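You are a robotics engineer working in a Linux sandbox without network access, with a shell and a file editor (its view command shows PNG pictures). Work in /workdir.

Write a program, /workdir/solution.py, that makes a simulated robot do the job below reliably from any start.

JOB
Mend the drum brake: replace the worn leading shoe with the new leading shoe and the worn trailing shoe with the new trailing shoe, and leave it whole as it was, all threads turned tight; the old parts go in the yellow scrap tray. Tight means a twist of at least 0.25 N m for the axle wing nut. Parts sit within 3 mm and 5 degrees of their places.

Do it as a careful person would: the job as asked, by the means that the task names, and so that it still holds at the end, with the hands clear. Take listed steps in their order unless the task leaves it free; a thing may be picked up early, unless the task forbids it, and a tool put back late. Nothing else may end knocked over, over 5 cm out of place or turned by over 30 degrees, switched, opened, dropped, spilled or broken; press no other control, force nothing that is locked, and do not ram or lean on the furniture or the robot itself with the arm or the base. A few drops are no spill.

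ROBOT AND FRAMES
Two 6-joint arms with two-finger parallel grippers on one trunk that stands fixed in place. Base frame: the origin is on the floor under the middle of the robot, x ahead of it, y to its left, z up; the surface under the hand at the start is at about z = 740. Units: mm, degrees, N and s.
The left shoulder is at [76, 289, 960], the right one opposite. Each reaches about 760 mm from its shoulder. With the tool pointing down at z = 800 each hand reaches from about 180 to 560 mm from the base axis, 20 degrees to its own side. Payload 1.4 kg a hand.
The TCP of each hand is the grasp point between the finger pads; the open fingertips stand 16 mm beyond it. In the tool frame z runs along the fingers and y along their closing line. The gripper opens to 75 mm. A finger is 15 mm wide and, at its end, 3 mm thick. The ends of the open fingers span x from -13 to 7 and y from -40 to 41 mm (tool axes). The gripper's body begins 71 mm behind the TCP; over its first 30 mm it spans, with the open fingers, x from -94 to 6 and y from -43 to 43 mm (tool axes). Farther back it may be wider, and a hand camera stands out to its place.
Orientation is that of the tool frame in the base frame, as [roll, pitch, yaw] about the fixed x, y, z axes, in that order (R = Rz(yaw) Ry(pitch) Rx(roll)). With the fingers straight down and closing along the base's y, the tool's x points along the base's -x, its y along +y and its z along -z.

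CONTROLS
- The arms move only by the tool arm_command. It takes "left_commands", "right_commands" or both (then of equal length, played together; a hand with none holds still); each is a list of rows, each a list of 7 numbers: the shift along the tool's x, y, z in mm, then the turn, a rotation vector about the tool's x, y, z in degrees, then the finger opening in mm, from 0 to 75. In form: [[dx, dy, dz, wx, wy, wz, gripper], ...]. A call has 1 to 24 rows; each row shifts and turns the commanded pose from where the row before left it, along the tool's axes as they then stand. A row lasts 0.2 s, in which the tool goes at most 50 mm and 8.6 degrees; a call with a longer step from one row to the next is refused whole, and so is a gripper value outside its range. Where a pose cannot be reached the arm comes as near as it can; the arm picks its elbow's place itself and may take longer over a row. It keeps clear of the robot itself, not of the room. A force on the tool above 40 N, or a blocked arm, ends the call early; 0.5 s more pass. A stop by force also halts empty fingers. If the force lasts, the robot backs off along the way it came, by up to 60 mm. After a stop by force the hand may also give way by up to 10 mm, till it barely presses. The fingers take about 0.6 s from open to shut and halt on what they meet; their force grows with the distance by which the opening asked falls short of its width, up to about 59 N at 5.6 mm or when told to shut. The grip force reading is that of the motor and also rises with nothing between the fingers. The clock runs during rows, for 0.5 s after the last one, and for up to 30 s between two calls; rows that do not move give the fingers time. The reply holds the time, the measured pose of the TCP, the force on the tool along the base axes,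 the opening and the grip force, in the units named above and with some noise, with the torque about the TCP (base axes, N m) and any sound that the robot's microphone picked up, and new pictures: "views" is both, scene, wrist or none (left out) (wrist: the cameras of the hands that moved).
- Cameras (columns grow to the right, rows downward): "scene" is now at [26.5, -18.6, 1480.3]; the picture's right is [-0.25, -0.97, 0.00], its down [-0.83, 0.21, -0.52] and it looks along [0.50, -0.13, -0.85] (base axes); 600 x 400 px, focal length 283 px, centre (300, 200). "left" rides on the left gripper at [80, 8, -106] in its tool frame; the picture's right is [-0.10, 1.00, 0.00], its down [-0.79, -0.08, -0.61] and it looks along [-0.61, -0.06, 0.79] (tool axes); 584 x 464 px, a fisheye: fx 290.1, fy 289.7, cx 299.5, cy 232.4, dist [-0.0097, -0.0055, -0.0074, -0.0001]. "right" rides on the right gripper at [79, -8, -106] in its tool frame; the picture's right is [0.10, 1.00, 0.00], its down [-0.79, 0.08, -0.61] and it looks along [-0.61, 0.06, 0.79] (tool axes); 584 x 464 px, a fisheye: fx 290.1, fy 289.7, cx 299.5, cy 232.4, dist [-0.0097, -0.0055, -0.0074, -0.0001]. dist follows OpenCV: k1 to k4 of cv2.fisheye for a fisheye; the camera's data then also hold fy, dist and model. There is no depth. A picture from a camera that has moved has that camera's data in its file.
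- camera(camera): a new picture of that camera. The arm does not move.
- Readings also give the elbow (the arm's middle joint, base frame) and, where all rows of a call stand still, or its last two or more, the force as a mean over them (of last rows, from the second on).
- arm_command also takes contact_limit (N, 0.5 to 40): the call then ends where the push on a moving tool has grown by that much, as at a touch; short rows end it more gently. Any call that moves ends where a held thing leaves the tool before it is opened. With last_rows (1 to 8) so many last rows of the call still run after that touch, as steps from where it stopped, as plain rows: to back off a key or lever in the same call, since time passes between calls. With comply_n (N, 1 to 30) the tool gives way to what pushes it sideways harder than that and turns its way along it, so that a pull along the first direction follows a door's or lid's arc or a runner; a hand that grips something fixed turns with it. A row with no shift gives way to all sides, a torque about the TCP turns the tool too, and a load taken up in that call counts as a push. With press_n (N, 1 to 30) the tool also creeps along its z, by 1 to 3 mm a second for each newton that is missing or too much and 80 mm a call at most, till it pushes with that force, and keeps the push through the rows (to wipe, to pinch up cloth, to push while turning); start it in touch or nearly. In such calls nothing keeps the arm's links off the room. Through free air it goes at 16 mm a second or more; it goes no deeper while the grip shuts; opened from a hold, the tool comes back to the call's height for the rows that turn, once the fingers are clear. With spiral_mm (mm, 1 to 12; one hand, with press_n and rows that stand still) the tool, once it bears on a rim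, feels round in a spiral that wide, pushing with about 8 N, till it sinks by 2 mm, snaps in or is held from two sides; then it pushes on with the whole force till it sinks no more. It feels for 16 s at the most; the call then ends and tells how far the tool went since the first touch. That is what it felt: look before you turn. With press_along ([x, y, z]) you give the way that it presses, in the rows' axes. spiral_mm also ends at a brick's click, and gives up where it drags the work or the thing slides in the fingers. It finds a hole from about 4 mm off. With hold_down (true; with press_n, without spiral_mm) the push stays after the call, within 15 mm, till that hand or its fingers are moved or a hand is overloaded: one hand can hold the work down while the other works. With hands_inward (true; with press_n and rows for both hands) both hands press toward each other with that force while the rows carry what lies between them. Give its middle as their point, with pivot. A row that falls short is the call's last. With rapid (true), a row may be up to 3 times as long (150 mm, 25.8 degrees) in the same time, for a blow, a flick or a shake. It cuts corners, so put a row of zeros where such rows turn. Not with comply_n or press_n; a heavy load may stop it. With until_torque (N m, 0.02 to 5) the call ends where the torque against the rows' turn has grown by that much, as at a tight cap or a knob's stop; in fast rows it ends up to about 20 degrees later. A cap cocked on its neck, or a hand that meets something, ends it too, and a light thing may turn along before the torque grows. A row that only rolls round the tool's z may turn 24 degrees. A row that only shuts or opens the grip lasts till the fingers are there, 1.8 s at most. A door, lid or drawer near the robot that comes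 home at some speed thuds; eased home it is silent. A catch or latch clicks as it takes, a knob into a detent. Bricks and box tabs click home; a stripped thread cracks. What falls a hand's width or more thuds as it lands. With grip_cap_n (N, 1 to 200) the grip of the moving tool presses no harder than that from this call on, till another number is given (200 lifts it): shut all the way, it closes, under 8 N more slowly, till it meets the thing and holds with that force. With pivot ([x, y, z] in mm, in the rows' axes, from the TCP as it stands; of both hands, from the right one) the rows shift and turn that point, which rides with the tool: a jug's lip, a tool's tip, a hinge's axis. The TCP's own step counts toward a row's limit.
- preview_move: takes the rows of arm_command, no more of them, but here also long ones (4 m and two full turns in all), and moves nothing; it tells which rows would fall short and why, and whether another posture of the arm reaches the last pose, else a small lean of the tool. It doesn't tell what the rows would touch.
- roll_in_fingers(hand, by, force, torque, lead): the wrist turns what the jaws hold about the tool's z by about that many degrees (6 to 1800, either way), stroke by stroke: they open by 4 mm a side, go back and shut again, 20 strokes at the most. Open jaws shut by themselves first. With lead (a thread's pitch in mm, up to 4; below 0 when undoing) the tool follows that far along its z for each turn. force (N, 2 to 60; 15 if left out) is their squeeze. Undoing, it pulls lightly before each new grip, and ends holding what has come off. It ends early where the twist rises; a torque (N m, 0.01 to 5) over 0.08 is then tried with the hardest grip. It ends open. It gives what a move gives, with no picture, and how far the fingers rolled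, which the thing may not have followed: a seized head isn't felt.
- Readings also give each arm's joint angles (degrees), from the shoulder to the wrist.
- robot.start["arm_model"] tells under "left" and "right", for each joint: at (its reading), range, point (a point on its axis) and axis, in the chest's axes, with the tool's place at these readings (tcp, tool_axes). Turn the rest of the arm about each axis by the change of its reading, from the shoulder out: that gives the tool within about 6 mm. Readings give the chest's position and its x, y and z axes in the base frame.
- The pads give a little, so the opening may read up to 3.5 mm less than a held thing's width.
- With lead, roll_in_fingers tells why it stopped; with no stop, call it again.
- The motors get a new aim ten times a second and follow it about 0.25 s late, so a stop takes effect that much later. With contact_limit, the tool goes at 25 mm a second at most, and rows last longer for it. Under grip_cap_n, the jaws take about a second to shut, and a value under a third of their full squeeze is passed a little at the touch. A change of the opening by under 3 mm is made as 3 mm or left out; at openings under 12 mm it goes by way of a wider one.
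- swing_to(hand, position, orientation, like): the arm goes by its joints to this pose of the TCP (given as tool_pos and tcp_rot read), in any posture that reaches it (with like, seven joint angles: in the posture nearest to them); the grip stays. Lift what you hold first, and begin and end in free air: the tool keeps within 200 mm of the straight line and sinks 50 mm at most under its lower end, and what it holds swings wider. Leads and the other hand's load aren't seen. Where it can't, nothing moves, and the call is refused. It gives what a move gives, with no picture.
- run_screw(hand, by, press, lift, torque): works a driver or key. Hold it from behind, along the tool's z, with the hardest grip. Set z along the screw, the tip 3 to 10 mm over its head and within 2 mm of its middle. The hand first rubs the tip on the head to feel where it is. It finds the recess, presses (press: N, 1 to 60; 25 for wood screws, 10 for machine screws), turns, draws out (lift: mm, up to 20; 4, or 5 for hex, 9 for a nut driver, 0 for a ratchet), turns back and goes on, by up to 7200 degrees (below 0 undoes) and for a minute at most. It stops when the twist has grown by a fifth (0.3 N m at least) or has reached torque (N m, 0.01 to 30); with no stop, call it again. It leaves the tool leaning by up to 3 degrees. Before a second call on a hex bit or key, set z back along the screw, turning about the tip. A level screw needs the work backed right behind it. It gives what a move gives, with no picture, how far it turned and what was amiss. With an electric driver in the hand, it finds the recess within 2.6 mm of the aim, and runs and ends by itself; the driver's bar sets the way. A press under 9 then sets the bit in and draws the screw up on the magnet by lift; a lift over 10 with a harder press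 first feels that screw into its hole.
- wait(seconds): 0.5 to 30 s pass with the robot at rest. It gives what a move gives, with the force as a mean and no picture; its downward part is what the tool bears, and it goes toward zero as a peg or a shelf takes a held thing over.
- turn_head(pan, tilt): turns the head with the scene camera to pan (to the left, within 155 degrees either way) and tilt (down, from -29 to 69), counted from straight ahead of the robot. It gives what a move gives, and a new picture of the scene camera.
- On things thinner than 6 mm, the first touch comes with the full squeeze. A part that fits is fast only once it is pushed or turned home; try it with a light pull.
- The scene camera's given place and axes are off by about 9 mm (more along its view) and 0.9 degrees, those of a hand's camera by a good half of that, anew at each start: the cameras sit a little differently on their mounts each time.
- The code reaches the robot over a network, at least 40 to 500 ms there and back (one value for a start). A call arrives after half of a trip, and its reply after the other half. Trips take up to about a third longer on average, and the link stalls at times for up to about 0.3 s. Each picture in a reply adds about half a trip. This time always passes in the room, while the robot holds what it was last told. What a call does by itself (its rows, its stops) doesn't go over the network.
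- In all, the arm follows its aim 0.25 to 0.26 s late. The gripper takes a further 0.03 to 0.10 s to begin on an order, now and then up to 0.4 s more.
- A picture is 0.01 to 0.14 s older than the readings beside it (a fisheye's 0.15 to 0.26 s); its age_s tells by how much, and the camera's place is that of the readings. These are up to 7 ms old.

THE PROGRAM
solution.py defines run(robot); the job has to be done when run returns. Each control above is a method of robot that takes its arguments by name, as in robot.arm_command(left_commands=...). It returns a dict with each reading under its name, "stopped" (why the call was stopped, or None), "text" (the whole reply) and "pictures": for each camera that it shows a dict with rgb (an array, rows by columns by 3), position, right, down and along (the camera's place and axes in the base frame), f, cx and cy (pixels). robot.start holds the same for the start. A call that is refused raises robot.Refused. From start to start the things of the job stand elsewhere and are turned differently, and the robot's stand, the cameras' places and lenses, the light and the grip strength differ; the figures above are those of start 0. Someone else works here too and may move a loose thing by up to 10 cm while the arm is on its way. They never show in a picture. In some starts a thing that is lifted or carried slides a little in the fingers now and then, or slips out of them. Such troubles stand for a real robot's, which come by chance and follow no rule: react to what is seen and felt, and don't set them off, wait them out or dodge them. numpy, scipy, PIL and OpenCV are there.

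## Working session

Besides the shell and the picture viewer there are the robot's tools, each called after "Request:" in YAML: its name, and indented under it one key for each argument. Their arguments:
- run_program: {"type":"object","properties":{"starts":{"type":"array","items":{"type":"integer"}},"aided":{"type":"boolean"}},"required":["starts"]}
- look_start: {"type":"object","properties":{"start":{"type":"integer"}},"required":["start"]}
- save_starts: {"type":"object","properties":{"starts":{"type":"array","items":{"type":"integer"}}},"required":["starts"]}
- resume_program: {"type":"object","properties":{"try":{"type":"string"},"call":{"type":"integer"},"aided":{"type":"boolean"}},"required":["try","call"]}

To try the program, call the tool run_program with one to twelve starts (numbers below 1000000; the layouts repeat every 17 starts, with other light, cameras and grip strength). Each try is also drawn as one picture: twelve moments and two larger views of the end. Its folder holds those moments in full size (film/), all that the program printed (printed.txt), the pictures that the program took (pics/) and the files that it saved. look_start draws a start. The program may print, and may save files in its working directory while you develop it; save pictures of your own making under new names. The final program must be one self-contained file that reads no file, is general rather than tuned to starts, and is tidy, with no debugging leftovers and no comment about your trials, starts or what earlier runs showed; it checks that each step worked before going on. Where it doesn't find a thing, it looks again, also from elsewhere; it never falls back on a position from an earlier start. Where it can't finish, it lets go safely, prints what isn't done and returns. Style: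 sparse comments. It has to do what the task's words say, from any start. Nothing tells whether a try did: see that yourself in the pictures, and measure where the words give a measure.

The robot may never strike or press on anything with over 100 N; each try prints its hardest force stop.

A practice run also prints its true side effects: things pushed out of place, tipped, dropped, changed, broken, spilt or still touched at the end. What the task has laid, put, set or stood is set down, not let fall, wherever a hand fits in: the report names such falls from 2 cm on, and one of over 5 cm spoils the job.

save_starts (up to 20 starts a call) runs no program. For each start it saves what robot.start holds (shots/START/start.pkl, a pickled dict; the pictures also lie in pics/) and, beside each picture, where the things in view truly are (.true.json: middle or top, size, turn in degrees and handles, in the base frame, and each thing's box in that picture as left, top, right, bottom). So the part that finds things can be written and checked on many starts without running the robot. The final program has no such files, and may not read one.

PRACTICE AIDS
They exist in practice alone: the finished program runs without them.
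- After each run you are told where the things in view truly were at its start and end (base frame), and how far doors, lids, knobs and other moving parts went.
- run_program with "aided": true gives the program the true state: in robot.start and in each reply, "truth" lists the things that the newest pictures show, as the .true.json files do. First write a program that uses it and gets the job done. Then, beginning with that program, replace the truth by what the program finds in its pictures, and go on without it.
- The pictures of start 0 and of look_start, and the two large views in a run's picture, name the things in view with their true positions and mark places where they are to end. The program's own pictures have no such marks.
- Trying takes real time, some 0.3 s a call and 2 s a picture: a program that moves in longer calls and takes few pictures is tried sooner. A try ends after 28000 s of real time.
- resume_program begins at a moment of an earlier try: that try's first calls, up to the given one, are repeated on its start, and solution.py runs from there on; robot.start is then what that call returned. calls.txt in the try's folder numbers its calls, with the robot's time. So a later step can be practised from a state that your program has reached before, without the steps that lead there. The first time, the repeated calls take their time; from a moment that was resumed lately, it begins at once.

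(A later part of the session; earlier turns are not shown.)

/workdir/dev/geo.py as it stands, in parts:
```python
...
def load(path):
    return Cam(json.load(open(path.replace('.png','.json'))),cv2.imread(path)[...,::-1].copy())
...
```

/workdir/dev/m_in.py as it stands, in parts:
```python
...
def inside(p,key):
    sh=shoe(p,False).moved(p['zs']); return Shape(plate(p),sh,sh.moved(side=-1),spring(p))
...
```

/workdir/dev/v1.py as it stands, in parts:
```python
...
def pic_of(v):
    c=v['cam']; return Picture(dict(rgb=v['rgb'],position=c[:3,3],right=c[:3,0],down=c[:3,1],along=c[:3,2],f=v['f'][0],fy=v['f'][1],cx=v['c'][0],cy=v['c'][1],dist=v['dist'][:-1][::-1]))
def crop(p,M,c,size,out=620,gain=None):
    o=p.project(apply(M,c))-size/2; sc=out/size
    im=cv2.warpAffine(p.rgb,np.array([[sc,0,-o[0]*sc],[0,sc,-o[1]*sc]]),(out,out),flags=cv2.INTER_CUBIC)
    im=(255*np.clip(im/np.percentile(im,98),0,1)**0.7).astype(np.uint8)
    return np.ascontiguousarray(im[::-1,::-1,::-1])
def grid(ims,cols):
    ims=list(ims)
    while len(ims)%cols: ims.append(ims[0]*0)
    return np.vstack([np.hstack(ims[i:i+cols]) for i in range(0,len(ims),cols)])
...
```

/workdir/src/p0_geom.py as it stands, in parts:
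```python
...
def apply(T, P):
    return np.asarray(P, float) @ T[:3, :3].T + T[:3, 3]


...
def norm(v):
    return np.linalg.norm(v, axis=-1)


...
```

```bash
cd /workdir; cat src/p4_robot.py dev/debug.py dev/build.sh
```

```text
# ---------------------------------------------------------------- what is known of arms and things

class Belief:
    """Kalman filter over the arms' errors and the places of the things on the table."""

    def __init__(self):
        self.x, self.P = np.zeros(0), np.zeros((0, 0))

    def add(self, sigma):
        index = len(self.x) + np.arange(len(sigma))
        self.x = np.r_[self.x, np.zeros(len(sigma))]
        self.P = np.pad(self.P, (0, len(sigma)))
        self.loosen(index, sigma)
        return index

    def loosen(self, index, sigma):
        self.P[index, index] += np.square(sigma)

    def slope(self, predict, index):
        M, J = predict(), np.zeros((6, len(self.x)))
        for i in index:
            self.x[i] += 0.01
            J[:, i] = between(M, predict()) / 0.01
            self.x[i] -= 0.01
        return J

    def update(self, predict, J, fit):
        S = J @ self.P @ J.T
        gain = self.P @ J.T @ np.linalg.inv(S)
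        for _ in range(4):
            self.x += gain @ between(predict(), fit.pose)
        self.P -= gain @ (S - np.linalg.inv(np.linalg.inv(S) + fit.info)) @ gain.T


class Thing:
    def __init__(self, belief, name, shape):
        self.belief, self.name, self.shape = belief, name, shape
        self.index = belief.add(np.zeros(6))
        self.origin = None

    def put(self, T, sigma):
        self.origin = T
        self.belief.x[self.index] = 0
        self.belief.P[self.index] = self.belief.P[:, self.index] = 0
        self.belief.loosen(self.index, sigma)

    @property
    def pose(self):
        return nudged(self.origin, self.belief.x[self.index])


class Hand:
    def __init__(self, robot, side, belief):
        self.robot, self.side, self.belief = robot, side, belief
        self.sign = 1 if side == 'left' else -1
        self.base = np.array([60, 300 * self.sign, 0]) + robot.start['chest position']
        self.index = belief.add([0.8, 1.5, 1.5, 2.5, 2, 2.5, 3, 3, 3, 0.5, 0.5, 0.5])
        self.reading = None
        self.note(robot.start)
        self.grip = self.width
        self.pictures = [Picture(robot.start['pictures'][side])]
        self.mount = inv(self.reading) @ self.pictures[0].place

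    def note(self, reply):
        R = Rotation.from_euler('xyz', reply[self.side + '_tcp_rot'], degrees=True).as_matrix()
        T = pose(reply[self.side + '_tool_pos'], R)
        if self.reading is not None:
            way = between(self.reading, T)
            far = norm(way[:3]) + 2 * norm(way[3:])
            self.belief.loosen(self.index[6:], np.sqrt(0.1 + far / 100) * np.array([1, 1, 1, 0.2, 0.2, 0.2]))
        self.reading, self.reply = T, reply
        self.angles = arm_angles(self.base, T)[0]
        self.width = reply[self.side + '_gripper_width']
        self.force = np.array(reply.get(self.side + '_mean force', reply[self.side + '_force']), float)
        return reply

    def true_pose(self, angles):
        e = self.belief.x[self.index]
        return shifted(arm_pose(self.base, angles + e[:6]), e[6:9]) @ pose(R=rot(*e[9:]))

    @property
    def pose(self):
        return self.true_pose(self.angles) @ inv(arm_pose(self.base, self.angles)) @ self.reading

    def reading_for(self, T):
        guess = T
        for _ in range(4):
            angles = arm_angles(self.base, guess)[0]
            guess = T @ inv(self.true_pose(angles)) @ arm_pose(self.base, angles)
        return guess

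    def slack(self, T):
        return arm_slack(self.base, self.reading_for(T))

    def eased(self, T, margin=5):
        """T, leant toward the shoulder just enough to be within reach."""
        axis = np.r_[polar(1, bearing(T[:3, 3] - self.base) - 90), 0]
        for tilt in range(45):
            leant = turned(T, rot(*axis * tilt), T[:3, 3])
            if self.slack(leant) >= margin:
                return leant
        raise Trouble('a place is out of reach')

    def send(self, rows, **options):
        rows = [[float(v) for v in row] for row in rows]
        return self.note(self.robot.arm_command(**{self.side + '_commands': rows}, **options))

    def follow(self, path, step=30.0, turn=7.5, settle=0, **options):
        """Go through true poses in straight legs; returns why it was stopped, if it was."""
        rows, at, start = [], self.reading, self.pose
        for goal in path:
            way = between(start, goal)
            n = int(max(1, np.ceil(norm(way[:3]) / step), np.ceil(norm(way[3:]) / turn)))
            for i in range(1, n + 1):
                T = self.reading_for(blend(start, goal, i / n))
                rows.append([*between(at, T), self.grip])
                at = T
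            start = goal
        rows += [[0] * 6 + [self.grip]] * settle
        for i in range(0, len(rows), 24):
            if self.send(rows[i:i + 24], **options)['stopped']:
                break
        return self.reply['stopped']

    def go(self, *path, within=None, **options):
        stopped = self.follow(path, **options)
        for _ in range(4):
            miss = between(self.pose, path[-1])
            if stopped or within is None or max(norm(miss[:3]), norm(miss[3:]) * 0.7) < within:
                break
            stopped = self.follow([blend(self.pose, path[-1], 0.8)], **options)
        return stopped

    def set_grip(self, opening, force=None):
        self.grip = opening
        self.send([[0] * 6 + [opening]], **({} if force is None else {'grip_cap_n': force}))
        return self.width

    def snap(self):
        self.note(self.robot.wait(seconds=0.5))
        return Picture(self.robot.camera(camera=self.side)['pictures'][self.side])

    def calibrate(self, pics):
        """Find how the camera sits on its mount from the outline of the open fingers."""
        shape, prior = finger_shape(self.width), inv(self.mount)
        shape.solids = []
        P, _, _, n = pics[0].edges(shape, prior)
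        axis = np.arange(-13, 13.1, 1.3)
        shifts = np.stack(np.meshgrid(axis, axis, axis), -1).reshape(-1, 1, 3)
        uv = pics[0].project(apply(prior, P + shifts))
        score = 0
        for pic in pics:
            light = cv2.GaussianBlur(pic.channels[..., 0], (0, 0), 1.2)
            score = score + np.clip(pic.sample(light, uv - n) - pic.sample(light, uv + n), -2, 8).sum(1)
        fit = Fit(pics, shape, prior @ pose(shifts[score.argmax(), 0]), prior, np.diag([16, 16, 16, 0.05, 0.05, 0.05]),
                  reaches=(3, 3, 2, 2))
        self.mount = inv(fit.pose)
        return fit.support

    def locate(self, thing, pic, others=(), radius=0, turns=(0,), need=0.4):
        """Fit a resting thing in a picture of this hand, and learn from it."""
        def predict():
            return inv(self.pose @ self.mount) @ thing.pose

        prior, J = predict(), self.belief.slope(predict, np.r_[self.index, thing.index])
        eye = inv(self.pose @ self.mount)
        others = [(finger_shape(self.width), inv(self.mount))] + [(shape, eye @ T) for shape, T in others]
        starts = [prior]
        if radius:
            depths = (0.94, 0.97, 1, 1.03, 1.06) if radius > 20 else (1,)
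            tries = [pose(prior[:3, 3] * d, prior[:3, :3] @ rot(z=a)) for a in turns for d in depths]
            starts += scan(pic, thing.shape, tries, radius, others)
        spread = J @ self.belief.P @ J.T
        fit = max((Fit([pic], thing.shape, M, prior, spread, others) for M in starts), key=lambda f: f.support)
        if fit.support > need:
            self.belief.update(predict, J, fit)
        return fit.support > need




# ================================================================ development hooks
import pickle, time
np.set_printoptions(precision=1, suppress=True, linewidth=200)
_n = [0]
_last = {}


def overlay(pic, shape, M, others=(), tag='', size=240, sc=3):
    P, kind, uv, n = pic.edges(shape, M, others)
    if not len(P):
        return
    lo, hi = uv.min(0), uv.max(0)
    size = max(120, (hi - lo).max() + 50)
    sc = 640 / size
    o = (lo + hi) / 2 - size / 2
    im = cv2.warpAffine(pic.rgb, np.array([[sc, 0, -o[0] * sc], [0, sc, -o[1] * sc]]), (640, 640), flags=cv2.INTER_CUBIC)
    im = np.clip(im * (200 / max(np.percentile(im, 97), 60)), 0, 255).astype(np.uint8)
    off, st = pic.match(kind, uv, n, 2)
    for p, g in zip(uv, (st > 1.8) & (abs(off) < 0.9)):
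        cv2.circle(im, tuple(np.round((p - o) * sc * 16).astype(int)), 15, (0, 255, 0) if g else (255, 0, 0), -1, cv2.LINE_AA, 4)
    im = np.ascontiguousarray(im[::-1, ::-1, ::-1])
    cv2.putText(im, tag, (4, 30), 0, 0.5, (0, 255, 255), 1)
    return im


_locate = Hand.locate
_update = Belief.update


def _upd(self, predict, J, fit):
    _last['fit'], _last['inn'] = fit, between(predict(), fit.pose)
    _update(self, predict, J, fit)


def _loc(self, thing, pic, others=(), **kw):
    _last.clear()
    ok = _locate(self, thing, pic, others, **kw)
    _n[0] += 1
    eye = inv(self.pose @ self.mount)
    oth = [(finger_shape(self.width), inv(self.mount))] + [(s, eye @ T) for s, T in others]
    tag = '%d %s %s ' % (_n[0], self.side, thing.name) + ('sup %.2f n %d inn %s' % (_last['fit'].support, _last['fit'].count, _last['inn']) if _last else 'FAILED')
    print('  see', tag, 'at', thing.pose[:3, 3], round(yaw_of(thing.pose), 1), 'call', CALLS[0])
    im = overlay(pic, thing.shape, eye @ thing.pose, oth, tag)
    if im is not None:
        cv2.imwrite('ov%03d.jpg' % _n[0], im)
    return ok


Belief.update, Hand.locate = _upd, _loc
CALLS = [0]
LOG = []


class Spy:
    def __init__(self, robot):
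        self._r = robot
        self.truth = {t['name']: t for t in robot.start.get('truth', [])}

    def __getattr__(self, name):
        f = getattr(self._r, name)
        if name in ('start', 'Refused'):
            return f

        def call(**kw):
            rep = f(**kw)
            CALLS[0] += 1
            LOG.append((CALLS[0], name, kw, {k: v for k, v in rep.items() if k not in ('pictures',)}))
            pickle.dump(LOG[-1], open('log.pkl', 'ab'))
            self.truth.update({t['name']: t for t in rep.get('truth', [])})
            extra = {k: v for k, v in rep.items() if v is not None and not k.startswith(('left_', 'right_', 'chest', 'head')) and k not in ('text', 't', 'truth', 'pictures', 'taken', 'stops so far') and 'joints allow' not in k}
            if extra:
                print('  call', CALLS[0], name, extra)
            return rep
        return call


def show(h, tag=''):
    print(tag, h.side, 'call', CALLS[0], 'p', h.pose[:3, 3], 'a', h.angles, 'w', h.width, 'gf', h.reply[h.side + '_grip_force'], 'F', h.force, 'M', h.reply[h.side + '_moment'])


def dump(name, *hands, **things):
    b = hands[0].belief
    pickle.dump(dict(x=b.x, P=b.P, mounts=[h.mount for h in hands], grips=[h.grip for h in hands], **things), open(name, 'wb'))


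def whole():
    dr = Shape(drum_shape(), drum_holes())
    up = Shape()
    up.edges = [e + [0, 0, 37, 0, 0, 0, 0, 0] for e in dr.edges]
    up.cylinder((0, 0), 57, 37, 60); up.cylinder((0, 0), 64, 58, 60.8); up.cylinder((0, 0), 19, 65, 87, ANY); up.cylinder((0, 0), 27, 87.5, 93.4); up.cylinder((0, 0), 12, 93, 120)
    return Shape(base_shape(), up)


def resume(robot, path, start):
    S = pickle.load(open(path, 'rb'))
    st = pickle.load(open('/workdir/shots/%d/start.pkl' % start, 'rb'))
    robot.start = st
    B = Belief()
    L, R = Hand(robot, 'left', B), Hand(robot, 'right', B)
    rep = robot.wait(seconds=0.5)
    brake = Thing(B, 'brake', whole())
    brake.origin = S['brake']
    for h, m, g in zip((L, R), S['mounts'], S['grips']):
        h.note(rep); h.mount, h.grip = m, g
    B.x, B.P = S['x'], S['P']
    CALLS[0] = int(path.split('/s')[-1][:-4]) + 1
    return B, L, R, brake
#!/bin/bash
# build.sh [experiment file]
cd /workdir; cat src/p[0-9]*.py > solution.py
if [ -n "$1" ]; then cat dev/debug.py "$1" >> solution.py; fi
python3 -c "import ast;ast.parse(open('/workdir/solution.py').read())"
```

```bash
cd /workdir; cat dev/m_in.py; cat dev/v1.py; cat dev/x6.py; echo ------; cat dev/x5.py; echo -----; cat dev/x4.py
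```

```text
exec(open('/workdir/dev/v1.py').read())
P0=dict(rw=24.5,ri=44,ro=48.5,rl=52,rn=52.5,h=9,tw=2,a0=20,a1=164,b0=35,b1=147,ex=36,ey=9.6,re=8.5,rb=4.2,he=8.5,x0=-43,x1=-29,y0=4,y1=12,hp=8.5,hx=-15,hy=30.5,rh=2.3,hl=9,
  wr=1.6,wz=49.5,s0=21,s1x=19.5,s1y=8,s2x=14.5,s2y=14.8,s3x=7,s3y=19.3,s4x=0,s4y=20.8,s5x=-8,s5y=23.5,lx=-15,ly=30.5,zs=45,rp=60.1,zp0=30.8,zp1=35,ra=5,rc=7.5,zc=48,cy=3.8,cz=53)
def shoe(p,new):
    g=type('o',(),p); s=Shape(); rl=g.rn if new else g.rl
    s.arc((0,0),g.ri,g.h,ANY,span=(g.a0+2,g.a1-3))
    s.arc((0,0),g.ri,g.tw,SKIP,ANY,span=(g.a0+12,g.a1-6))
    s.arc((0,0),g.rw,g.tw,ANY,span=(35,152)); s.arc((0,0),g.rw,-g.tw,SKIP,ANY,span=(35,152))
    s.arc((0,0),g.ro,g.h,BLUE if new else ANY,span=(g.b0,g.b1))
    for sp in((g.a0+1,g.b0-1),(g.b1+1,g.a1-1)):
        s.arc((0,0),g.ro,g.h,ANY,span=sp); s.arc((0,0),g.ro,-g.h,ANY,SKIP,span=sp)
    s.arc((0,0),rl,g.hl,ANY,span=(g.b0+1,g.b1-1)); s.arc((0,0),rl,-g.hl,ANY,SKIP,span=(g.b0+1,g.b1-1))
    for r,a in((rl,g.b0),(rl,g.b1),(g.ro,g.a0),(g.ro,g.a1),(g.ro,g.b0),(g.ro,g.b1)): s.line([*polar(r,a),-g.h],[*polar(r,a),g.h],ANY)
    e=np.array([g.ex,g.ey]); s.arc(e,g.re,g.he,ANY,step=2); s.arc(e,g.rb,g.he,ANY,step=1.5); s.cylinder(e,g.re,-g.he,g.he,ANY)
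    pad=rectangle(g.x0,g.x1,g.y0,g.y1); s.outline(pad,g.hp,ANY,step=2); s.prism(pad,-g.hp,g.hp)
    for c in pad[:2]: s.line([*c,-g.hp],[*c,g.hp],ANY)
    s.arc((g.hx,g.hy),g.rh,g.tw,DARK,step=1.2)
    s.band(g.ri,g.ro,(g.a0,g.a1),-g.h,g.h,10); s.band(g.ro-1,rl,(g.b0,g.b1),-g.h,g.h,8); s.band(g.rw,g.ri+1,(g.a0,g.a1),-g.tw,g.tw,6)
    return s
def spring(p):
    g=type('o',(),p); s=Shape()
    H=np.array([[g.s1x,g.s1y],[g.s2x,g.s2y],[g.s3x,g.s3y],[g.s4x,g.s4y],[g.s5x,g.s5y],[g.lx,g.ly]])
    C=np.vstack([H[::-1]*[1,-1],[[g.s0,0]],H]); s.tube(np.c_[C,np.full(len(C),g.wz)],g.wr,RED)
    for k in(1,-1): s.tube([[g.lx,k*g.ly,g.wz-3],[g.lx,k*g.ly,g.wz]],g.wr,RED,1)
    return s
def plate(p):
    g=type('o',(),p); s=base_shape(); s.edges=s.edges[:-1]; s.solids=s.solids[:-1]
    s.arc((0,0),g.rp,g.zp0,WARM,SKIP); s.arc((0,0),g.rp,g.zp1,ANY,LIGHT); s.cylinder((0,0),g.rp,g.zp0,g.zp1)
    s.cylinder((0,0),g.ra,g.zc+2,95,ANY); s.cylinder((0,0),g.ra,95,116); s.arc((0,0),g.rc,g.zc,ANY)
    return s
def inside(p,key):
    sh=shoe(p,False).moved(p['zs']); return Shape(plate(p),sh,sh.moved(side=-1),spring(p))
if __name__=='__main__':
    V=pickle.load(open('/workdir/runs/011_start8/views.pkl','rb')); mount=pickle.load(open('/workdir/runs/010_start8/s343.pkl','rb'))['mounts'][0]
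    views=[[pic_of(v),inv(v['cam'])@v['brake'],[(finger_shape(75),inv(mount))],0] for v in V]
    p=bundle(views,inside,P0,[],(4,3,2))
    free=[k for k in P0 if k not in('rn','zs','s1y','s2y','s3x','s4x','s5x','h','rh','hx','hy','cy','cz')]
    p=bundle(views,inside,p,free,(3,3,2,2,2,2,2),pw=3); p=bundle(views,inside,p,free+['zs'],(2,2,2),pw=3)
    pickle.dump((p,[v[1] for v in views]),open('/tmp/inside.pkl','wb'))
    cv2.imwrite('/tmp/a.png',grid([over(views[i][0],inside(p,0),views[i][1],views[i][2],290*125/norm(apply(views[i][1],[0,0,45])),900,[0,0,45]) for i in(3,5,6,7)],2))
import sys,pickle
exec(open('/workdir/src/p0_geom.py').read()); exec(open('/workdir/src/p1_shape.py').read()); exec(open('/workdir/src/p2_models.py').read()); exec(open('/workdir/src/p3_vision.py').read())
def pic_of(v):
    c=v['cam']; return Picture(dict(rgb=v['rgb'],position=c[:3,3],right=c[:3,0],down=c[:3,1],along=c[:3,2],f=v['f'][0],fy=v['f'][1],cx=v['c'][0],cy=v['c'][1],dist=v['dist'][:-1][::-1]))
def crop(p,M,c,size,out=620,gain=None):
    o=p.project(apply(M,c))-size/2; sc=out/size
    im=cv2.warpAffine(p.rgb,np.array([[sc,0,-o[0]*sc],[0,sc,-o[1]*sc]]),(out,out),flags=cv2.INTER_CUBIC)
    im=(255*np.clip(im/np.percentile(im,98),0,1)**0.7).astype(np.uint8)
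    return np.ascontiguousarray(im[::-1,::-1,::-1])
def grid(ims,cols):
    ims=list(ims)
    while len(ims)%cols: ims.append(ims[0]*0)
    return np.vstack([np.hstack(ims[i:i+cols]) for i in range(0,len(ims),cols)])
def plane(p,M,z,xr,yr,res=0.12,tick=5,gam=.6):
    X,Y=np.meshgrid(np.arange(xr[1],xr[0],-res),np.arange(yr[1],yr[0],-res),indexing='ij')
    uv=p.project(apply(M,np.stack([X,Y,X*0+z],-1))).astype(np.float32)
    im=cv2.remap(p.rgb,uv[...,0],uv[...,1],cv2.INTER_CUBIC)
    im=np.ascontiguousarray((255*np.clip(im/np.percentile(im,97),0,1)**gam).astype(np.uint8)[...,::-1])
    for x in range(int(np.ceil(xr[0]/tick))*tick,int(xr[1])+1,tick):
        for y in range(int(np.ceil(yr[0]/tick))*tick,int(yr[1])+1,tick):
            q=(int((yr[1]-y)/res),int((xr[1]-x)/res))
            cv2.circle(im,q,1,(255,0,0) if x%10==0 and y%10==0 else (0,200,0),-1)
            if x%10==0 and y+tick>yr[1]: cv2.putText(im,str(x),(2,q[1]+4),0,.4,(0,255,255),1)
            if y%10==0 and x+tick>xr[1]: cv2.putText(im,str(y),(q[0]-8,12),0,.4,(0,255,255),1)
    return im
def logs(path):
    out=[]
    with open(path,'rb') as f:
        while True:
            try: out.append(pickle.load(f))
            except EOFError: return out
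np.set_printoptions(precision=2,suppress=True,linewidth=200)
def raw(shape,eye):
    s=Shape(shape); s.solids=[]; 
    s.edges=[np.c_[e[:,:6],np.ones((len(e),2))] for e in s.edges]
    return s.seen_from(eye)[0]
def bundle(views,make,prm,free,reaches=(5,4,3,2,2,2),pw=1.0,posew=(.3,.3,.3,3,3,3)):
    """views: list of [pic, M, others]; make(prm, i)"""
    prm=dict(prm)
    for reach in reaches:
        N=len(free)+6*len(views); H=np.zeros((N,N)); b=np.zeros(N); rs=[]; cache={}
        def mk(k,d,key):
            if (k,d,key) not in cache:
                p=dict(prm)
                if k: p[k]+=d
                cache[k,d,key]=make(p,key)
            return cache[k,d,key]
        for i,(pic,M,oth,key) in enumerate(views):
            sh=mk(None,0,key); eye=inv(M)[:3,3]
            P,kind,uv,n=pic.edges(sh,M,oth); A=raw(sh,eye)
            idx=np.array([np.argmin(((A-p)**2).sum(1)) for p in P])
            off,st=pic.match(kind,uv,n,reach); f=lambda P,M:((pic.project(apply(M,P))-uv)*n).sum(1)-off
            r=f(P,M); J=[]
            for k in free:
                for d in(.01,-.01):
                    A2=raw(mk(k,d,key),eye)
                    if len(A2)==len(A) and abs(A2-A).max()<.1: J.append((f(A2[idx],M)-r)/d); break
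                else: J.append(r*0)
            J+=[(f(P,nudged(M,.01*e))-r)/.01 for e in np.eye(6)]; J=np.array(J).T
            w=np.clip((st-1)/5,0,1)/(1+(r/(.3*reach))**2)**2; ix=np.r_[np.arange(len(free)),len(free)+6*i+np.arange(6)]
            H[np.ix_(ix,ix)]+=J.T@(J*w[:,None]); b[ix]+=J.T@(w*r); rs.append(np.mean((st>1.8)&(abs(r)<.9)))
        H+=np.diag([pw]*len(free)+list(posew)*len(views)); x=-1.3*np.linalg.solve(H,b)
        for j,k in enumerate(free): prm[k]+=x[j]
        for i,v in enumerate(views): v[1]=nudged(v[1],x[len(free)+6*i:][:6])
    print('support',np.array(rs)); sd=np.sqrt(np.diag(np.linalg.inv(H)))*.4
    print(', '.join('%s=%.2f'%(k,prm[k])+('(%.2f)'%sd[j] if sd[j]>.1 else '') for j,k in enumerate(free)))
    return prm
def over(pic,shape,M,others=(),size=None,out=620,c=None,tag=''):
    P,kind,uv,n=pic.edges(shape,M,others)
    lo,hi=uv.min(0),uv.max(0); mid=(lo+hi)/2 if c is None else pic.project(apply(M,c)); size=size or (hi-lo).max()+30
    o=mid-size/2; sc=out/size
    im=cv2.warpAffine(pic.rgb,np.array([[sc,0,-o[0]*sc],[0,sc,-o[1]*sc]]),(out,out),flags=cv2.INTER_CUBIC)
    im=(255*np.clip(im/np.percentile(im,98),0,1)**0.7).astype(np.uint8)
    off,st=pic.match(kind,uv,n,2)
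    for p,g in zip(uv,(st>1.8)&(abs(off)<.9)): cv2.circle(im,tuple(np.round((p-o)*sc*16).astype(int)),18,(0,255,0) if g else (255,0,255),-1,cv2.LINE_AA,4)
    im=np.ascontiguousarray(im[::-1,::-1,::-1]); cv2.putText(im,tag,(4,20),0,.55,(0,255,255),1)
    return im


def run(robot):
    robot = Spy(robot)
    B = Belief()
    L, R = Hand(robot, 'left', B), Hand(robot, 'right', B)
    pickle.dump({k: v for k, v in robot.start.items() if k != 'pictures'}, open('start.pkl', 'wb'))
    rng = np.random.default_rng(1)
    for H, s in ((L, 1), (R, -1)):
        H.go(tool([330, s * 330, 1000], 0), settle=3)
    for H, s in ((L, 1), (R, -1)):
        for k in range(5):
            c = np.array([rng.uniform(400, 520), s * rng.uniform(20, 250), rng.uniform(915, 940)])
            T = H.eased(tool(c, bearing(c - H.base) + rng.uniform(-45, 45), rng.uniform(20, 30)), 20)
            H.go(T, settle=3)
            for j in range(8):
                d = rng.normal(size=3) * rng.choice([1, 3, 8]) * (rng.random(3) < .6)
                H.send([[*(H.reading[:3, :3].T @ d), *(rng.normal(size=3) * rng.choice([0, 1])), 75]] + [[0] * 6 + [75]] * 3)
        H.set_grip(0)
        H.go(tool([330, s * 200, 900], -s * 20, 15), tool([330, s * 200, 780], -s * 20, 15), settle=3)
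        for j in range(8):
            H.send([[*(H.reading[:3, :3].T @ [0, 0, -4]), 0, 0, 0, 0]] * 2 + [[0] * 7] * 3); show(H)
        H.send([[*(H.reading[:3, :3].T @ [0, 0, 16]), 0, 0, 0, 0]] * 6 + [[0] * 7] * 3); show(H)
        H.go(tool([330, s * 330, 1000], 0), settle=3)
------


def run(robot):
    robot = Spy(robot)
    B, L, R, brake = resume(robot, '/workdir/runs/010_start8/s343.pkl', 8)
    brake.shape = base_shape()
    c = brake.pose[:3, 3]; az = bearing(c - L.base)
    views = []
    def V(yaw, lean, fwd, z):
        T = L.eased(tool([*(c[:2] + polar(fwd, yaw)), TABLE + z], yaw, lean))
        L.go(L.eased(pose([*L.pose[:2, 3], TABLE + 150], L.pose[:3, :3])), L.eased(pose([*T[:2, 3], TABLE + 150], T[:3, :3])), T, within=3)
        p = L.snap()
        L.locate(brake, p, radius=10)
        views.append(dict(rgb=p.rgb, cam=L.pose @ L.mount, brake=brake.pose, f=p.f, c=p.centre, dist=p.dist, tag=(yaw, lean, fwd, z), width=L.width))
        pickle.dump(views, open('views.pkl', 'wb'))
    for a in [(0, 20, 75, 130), (0, 15, 45, 135), (-30, 25, -20, 75), (0, 25, -25, 72), (40, 25, -25, 72), (60, 22, 25, 130), (-70, 25, -25, 72), (-90, 25, 20, 130), (-90, 40, -30, 72), (-30, 45, -45, 72)]:
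        V(*a)
    L.go(raised(L.pose, 80))
    dump('s%d.pkl' % CALLS[0], L, R, brake=brake.origin)
-----


def run(robot):
    robot = Spy(robot)
    B, L, R, brake = resume(robot, '/workdir/runs/009_start8/s261.pkl', 8)
    L.go(raised(L.pose, 35)); L.set_grip(70)
    c = brake.pose[:3, 3]; az = bearing(c - L.base)
    def G(yaw, z, lean=20):
        return tool([*brake.pose[:2, 3], TABLE + z], yaw, lean) @ pose([1, 0, -10])
    L.go(G(-85, 150)); L.locate(brake, L.snap(), radius=10); print(robot.truth['axle wing nut'])
    L.go(G(-85, 119), within=1, step=10); L.locate(brake, L.snap(), radius=10); L.go(G(-85, 119), within=1, step=10)
    L.set_grip(0, 30); show(L, 'nut'); L.snap(); print(robot.truth['axle wing nut'])
    L.go(L.eased(G(-85, 145)), step=5); show(L, 'lifted'); L.snap(); print(robot.truth['axle wing nut'])
    spot = np.array([330, 250, TABLE])
    L.go(tool(spot + [0, 0, 150], -40, 20), tool(spot + [0, 0, 35], -20, 20)); L.snap(); print(robot.truth['axle wing nut'])
    L.go(tool(spot + [0, 0, 20], -20, 20), step=3); show(L, 'down'); L.snap(); print(robot.truth['axle wing nut'])
    L.set_grip(60); L.go(raised(L.pose, 40)); L.snap(); print(robot.truth['axle wing nut'])
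    L.go(raised(L.pose, 120)); L.set_grip(75)
    L.go(G(az, 140)); L.locate(brake, L.snap(), radius=10)
    L.go(G(az, 88), within=1, step=10); L.locate(brake, L.snap()); L.go(G(az, 88), within=1, step=10)
    show(L, 'before'); L.set_grip(0, 200); show(L, 'drum'); L.snap()
    dump('s%d.pkl' % CALLS[0], L, R, brake=brake.origin)
    for z in (95, 110, 130, 150, 170, 185):
        L.go(L.eased(G(az, z)), step=5); show(L, z); L.snap(); print(robot.truth['brake drum'], robot.truth['brake back plate']['centre'])
    spot = np.array([290, 120, TABLE])
    L.go(tool(spot + [0, 0, 190], az, 20), tool(spot + [0, 0, 80], az, 20)); L.snap(); show(L, 'over'); print(robot.truth['brake drum'])
    L.go(tool(spot + [0, 0, 57], az, 20), step=3); show(L, 'down'); L.snap(); print(robot.truth['brake drum'])
    L.set_grip(75); L.go(raised(L.pose, 60)); L.snap(); print(robot.truth['brake drum'])
    L.go(raised(L.pose, 70))
    brake.shape = base_shape()
    L.go(G(az, 140)); L.locate(brake, L.snap(), radius=10)
    dump('s%d.pkl' % CALLS[0], L, R, brake=brake.origin)
    for t in robot.truth.values(): print(t)
```

```bash
cd /workdir; cat dev/ident.py dev/ident2.py | head -150; ls runs/011_start8 runs/011_start8/pics | head -80; cat dev/mont.py
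```

```text
exec(open('/workdir/dev/v1.py').read())
def rd(r,s): return pose(r[s+'_tool_pos'],Rotation.from_euler('xyz',r[s+'_tcp_rot'],degrees=True).as_matrix())
def jq(a): return np.array([a[0],a[1],a[2]-a[1],a[3]-a[2],a[4],a[5]])
def qa(q): return np.array([q[0],q[1],q[1]+q[2],q[1]+q[2]+q[3],q[4],q[5]])
def jac(base,q):
    T=arm_pose(base,qa(q)); J=np.zeros((6,6))
    for i in range(6):
        e=np.zeros(6); e[i]=1e-3; U=arm_pose(base,qa(q+e))
        J[:3,i]=(U[:3,3]-T[:3,3])/1000/np.radians(1e-3); J[3:,i]=rotvec(U[:3,:3]@T[:3,:3].T)/1e-3
    return J
if __name__=='__main__':
  for run in sys.argv[1:]:
    st=pickle.load(open(run+'/start.pkl','rb')); LG=logs(run+'/log.pkl')
    for s,sg in(('left',1),('right',-1)):
        base=np.array([60,300*sg,0])+st['chest position']; aim=rd(st,s); prev=jq(arm_angles(base,aim)[0])
        print(run,s)
        for n,name,kw,r in LG:
            if s+'_commands' not in kw: continue
            for row in kw[s+'_commands']: aim=nudged(aim,np.array(row[:6]))
            T=rd(r,s); q=jq(arm_angles(base,T)[0]); qc=jq(arm_angles(base,aim)[0])
            F=np.r_[r.get(s+'_mean force',r[s+'_force']),r[s+'_moment']]
            print(n,'move',qc-prev,'lag',q-qc,'tau',jac(base,q).T@F,'dp',(T[:3,3]-aim[:3,3]).round(1),'STOP' if r['stopped'] else '', [k for k in r if 'reach' in k])
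            prev=qc
            if r['stopped']: break
__name__='x'
exec(open('/workdir/dev/ident.py').read())
from scipy.optimize import least_squares
def series(run,s,sg):
    st=pickle.load(open(run+'/start.pkl','rb')); LG=logs(run+'/log.pkl')
    base=np.array([60,300*sg,0])+st['chest position']; aim=rd(st,s); q0=jq(arm_angles(base,aim)[0]); out=[]; t=0
    for n,name,kw,r in LG:
        if s+'_commands' in kw:
            qs=[jq(arm_angles(base,aim)[0])]
            for row in kw[s+'_commands']: aim=nudged(aim,np.array(row[:6])); qs.append(jq(arm_angles(base,aim)[0]))
            if r['stopped'] or r[s+'_mean force'][2]>4 if s+'_mean force' in r else r['stopped']: break
            out.append((r['t']-t,np.array(qs),jq(arm_angles(base,rd(r,s))[0])))
        t=r['t']
    return out
def sim(S,p,dt=.02):
    h,cr,tau,bias=p.reshape(4,6); res=[]
    for (a,b) in zip(S,S[1:]):
        T,qs,qe=b; q=a[2].copy(); n=len(qs)-1
        ts=np.arange(-(T-0.2*n-0.5),0.2*n+0.5,dt)
        A=np.stack([np.interp(ts-0.12,np.arange(n+1)*.2,qs[:,j]) for j in range(6)],1)
        for aa in A:
            e=aa+bias-q; q+=dt*(np.clip(e,-h,h)*cr+(e-np.clip(e,-h,h))/np.maximum(tau,dt))
        res.append(q-qe)
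    return np.array(res)
for run in('runs/012_start8','runs/012_start5'):
    for s,sg in(('left',1),('right',-1)):
        S=series(run,s,sg)
        p0=np.r_[[.4]*6,[.1]*6,[.1]*6,[0]*6]
        f=least_squares(lambda p:sim(S,p).ravel(),p0,max_nfev=8,loss='soft_l1',f_scale=.1,diff_step=None,jac_sparsity=np.tile(np.eye(6),(len(S)-1,4)))
        print(run,s,len(S),'dt',np.median([x[0]-.2*(len(x[1])-1) for x in S])); print(f.x.reshape(4,6)); print('rms',sim(S,f.x).std(0), 'raw',np.std([x[2]-x[1][-1] for x in S],0))
runs/011_start8:
calls.txt
film
film.png
log.pkl
ov001.jpg
ov002.jpg
ov003.jpg
ov004.jpg
ov005.jpg
ov006.jpg
ov007.jpg
ov008.jpg
ov009.jpg
ov010.jpg
pics
printed.txt
s388.pkl
solution.py
views.pkl

runs/011_start8/pics:
390_left.json
390_left.png
397_left.json
397_left.png
401_left.json
401_left.png
404_left.json
404_left.png
409_left.json
409_left.png
415_left.json
415_left.png
421_left.json
421_left.png
425_left.json
425_left.png
428_left.json
428_left.png
432_left.json
432_left.png
436_left.json
436_left.png
import sys, cv2, numpy as np
# mont.py out cols scale rot files...
out, cols, sc, rot = sys.argv[1], int(sys.argv[2]), float(sys.argv[3]), int(sys.argv[4])
ims=[]
for f in sys.argv[5:]:
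    crop=None
    if '@' in f: f,crop=f.split('@'); crop=[int(x) for x in crop.split(',')]
    im=cv2.imread(f)
    if crop: im=im[crop[1]:crop[3],crop[0]:crop[2]]
    if rot: im=im[::-1,::-1]
    im=cv2.resize(im,None,fx=sc,fy=sc,interpolation=cv2.INTER_CUBIC if sc>1 else cv2.INTER_AREA)
    cv2.putText(im,'/'.join(f.split('/')[-3::2])[-28:],(4,14),0,0.45,(0,255,255),1)
    ims.append(im)
H=max(i.shape[0] for i in ims);W=max(i.shape[1] for i in ims)
ims=[cv2.copyMakeBorder(i,0,H-i.shape[0],0,W-i.shape[1],0) for i in ims]
while len(ims)%cols: ims.append(ims[0]*0)
cv2.imwrite(out,np.vstack([np.hstack(ims[i:i+cols]) for i in range(0,len(ims),cols)]))
```

View /workdir/start0/pics/000_scene.png

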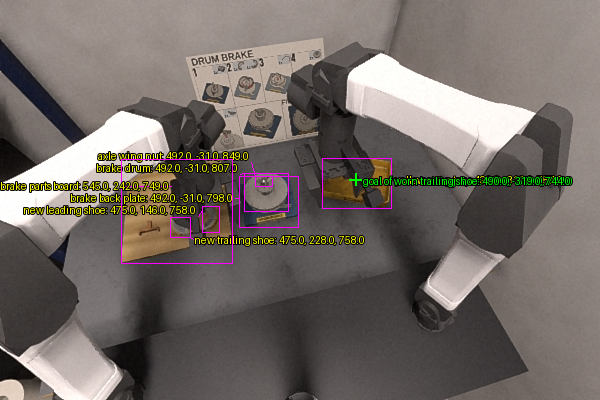

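```bash
cd /workdir; ls /tmp/*.pkl; python3 - <<'E'
__name__='x'
exec(open('/workdir/dev/m_in.py').read())
p,Ms=pickle.load(open('/tmp/inside.pkl','rb'))
print({k:round(v,2) for k,v in p.items()})
V=pickle.load(open('/workdir/runs/011_start8/views.pkl','rb'))
ims=[crop(pic_of(V[i]),Ms[i],[0,0,45],290*135/norm(apply(Ms[i],[0,0,45])),700) for i in (0,3,5,6)]
cv2.imwrite('/tmp/a.png',grid(ims,2))
E
mkdir -p /workdir/dev/keep; cp /tmp/inside.pkl /tmp/poses.pkl /workdir/dev/keep/
```

```text
/tmp/drum.pkl
/tmp/drum2.pkl
/tmp/inside.pkl
/tmp/poses.pkl
{'rw': np.float64(24.0), 'ri': np.float64(44.09), 'ro': np.float64(47.99), 'rl': np.float64(51.88), 'rn': 52.5, 'h': 9, 'tw': np.float64(2.79), 'a0': np.float64(20.56), 'a1': np.float64(163.74), 'b0': np.float64(33.63), 'b1': np.float64(147.71), 'ex': np.float64(36.03), 'ey': np.float64(9.53), 're': np.float64(8.5), 'rb': np.float64(3.93), 'he': np.float64(8.95), 'x0': np.float64(-43.03), 'x1': np.float64(-29.1), 'y0': np.float64(3.55), 'y1': np.float64(12.35), 'hp': np.float64(8.6), 'hx': -15, 'hy': 30.5, 'rh': 2.3, 'hl': np.float64(7.82), 'wr': np.float64(1.74), 'wz': np.float64(50.32), 's0': np.float64(21.37), 's1x': np.float64(19.83), 's1y': 8, 's2x': np.float64(15.89), 's2y': 14.8, 's3x': 7, 's3y': np.float64(20.49), 's4x': 0, 's4y': np.float64(21.79), 's5x': -8, 's5y': np.float64(24.57), 'lx': np.float64(-15.65), 'ly': np.float64(31.01), 'zs': np.float64(45.32), 'rp': np.float64(60.18), 'zp0': np.float64(31.39), 'zp1': np.float64(35.81), 'ra': np.float64(4.93), 'rc': np.float64(7.9), 'zc': np.float64(48.29), 'cy': 3.8, 'cz': 53}
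```

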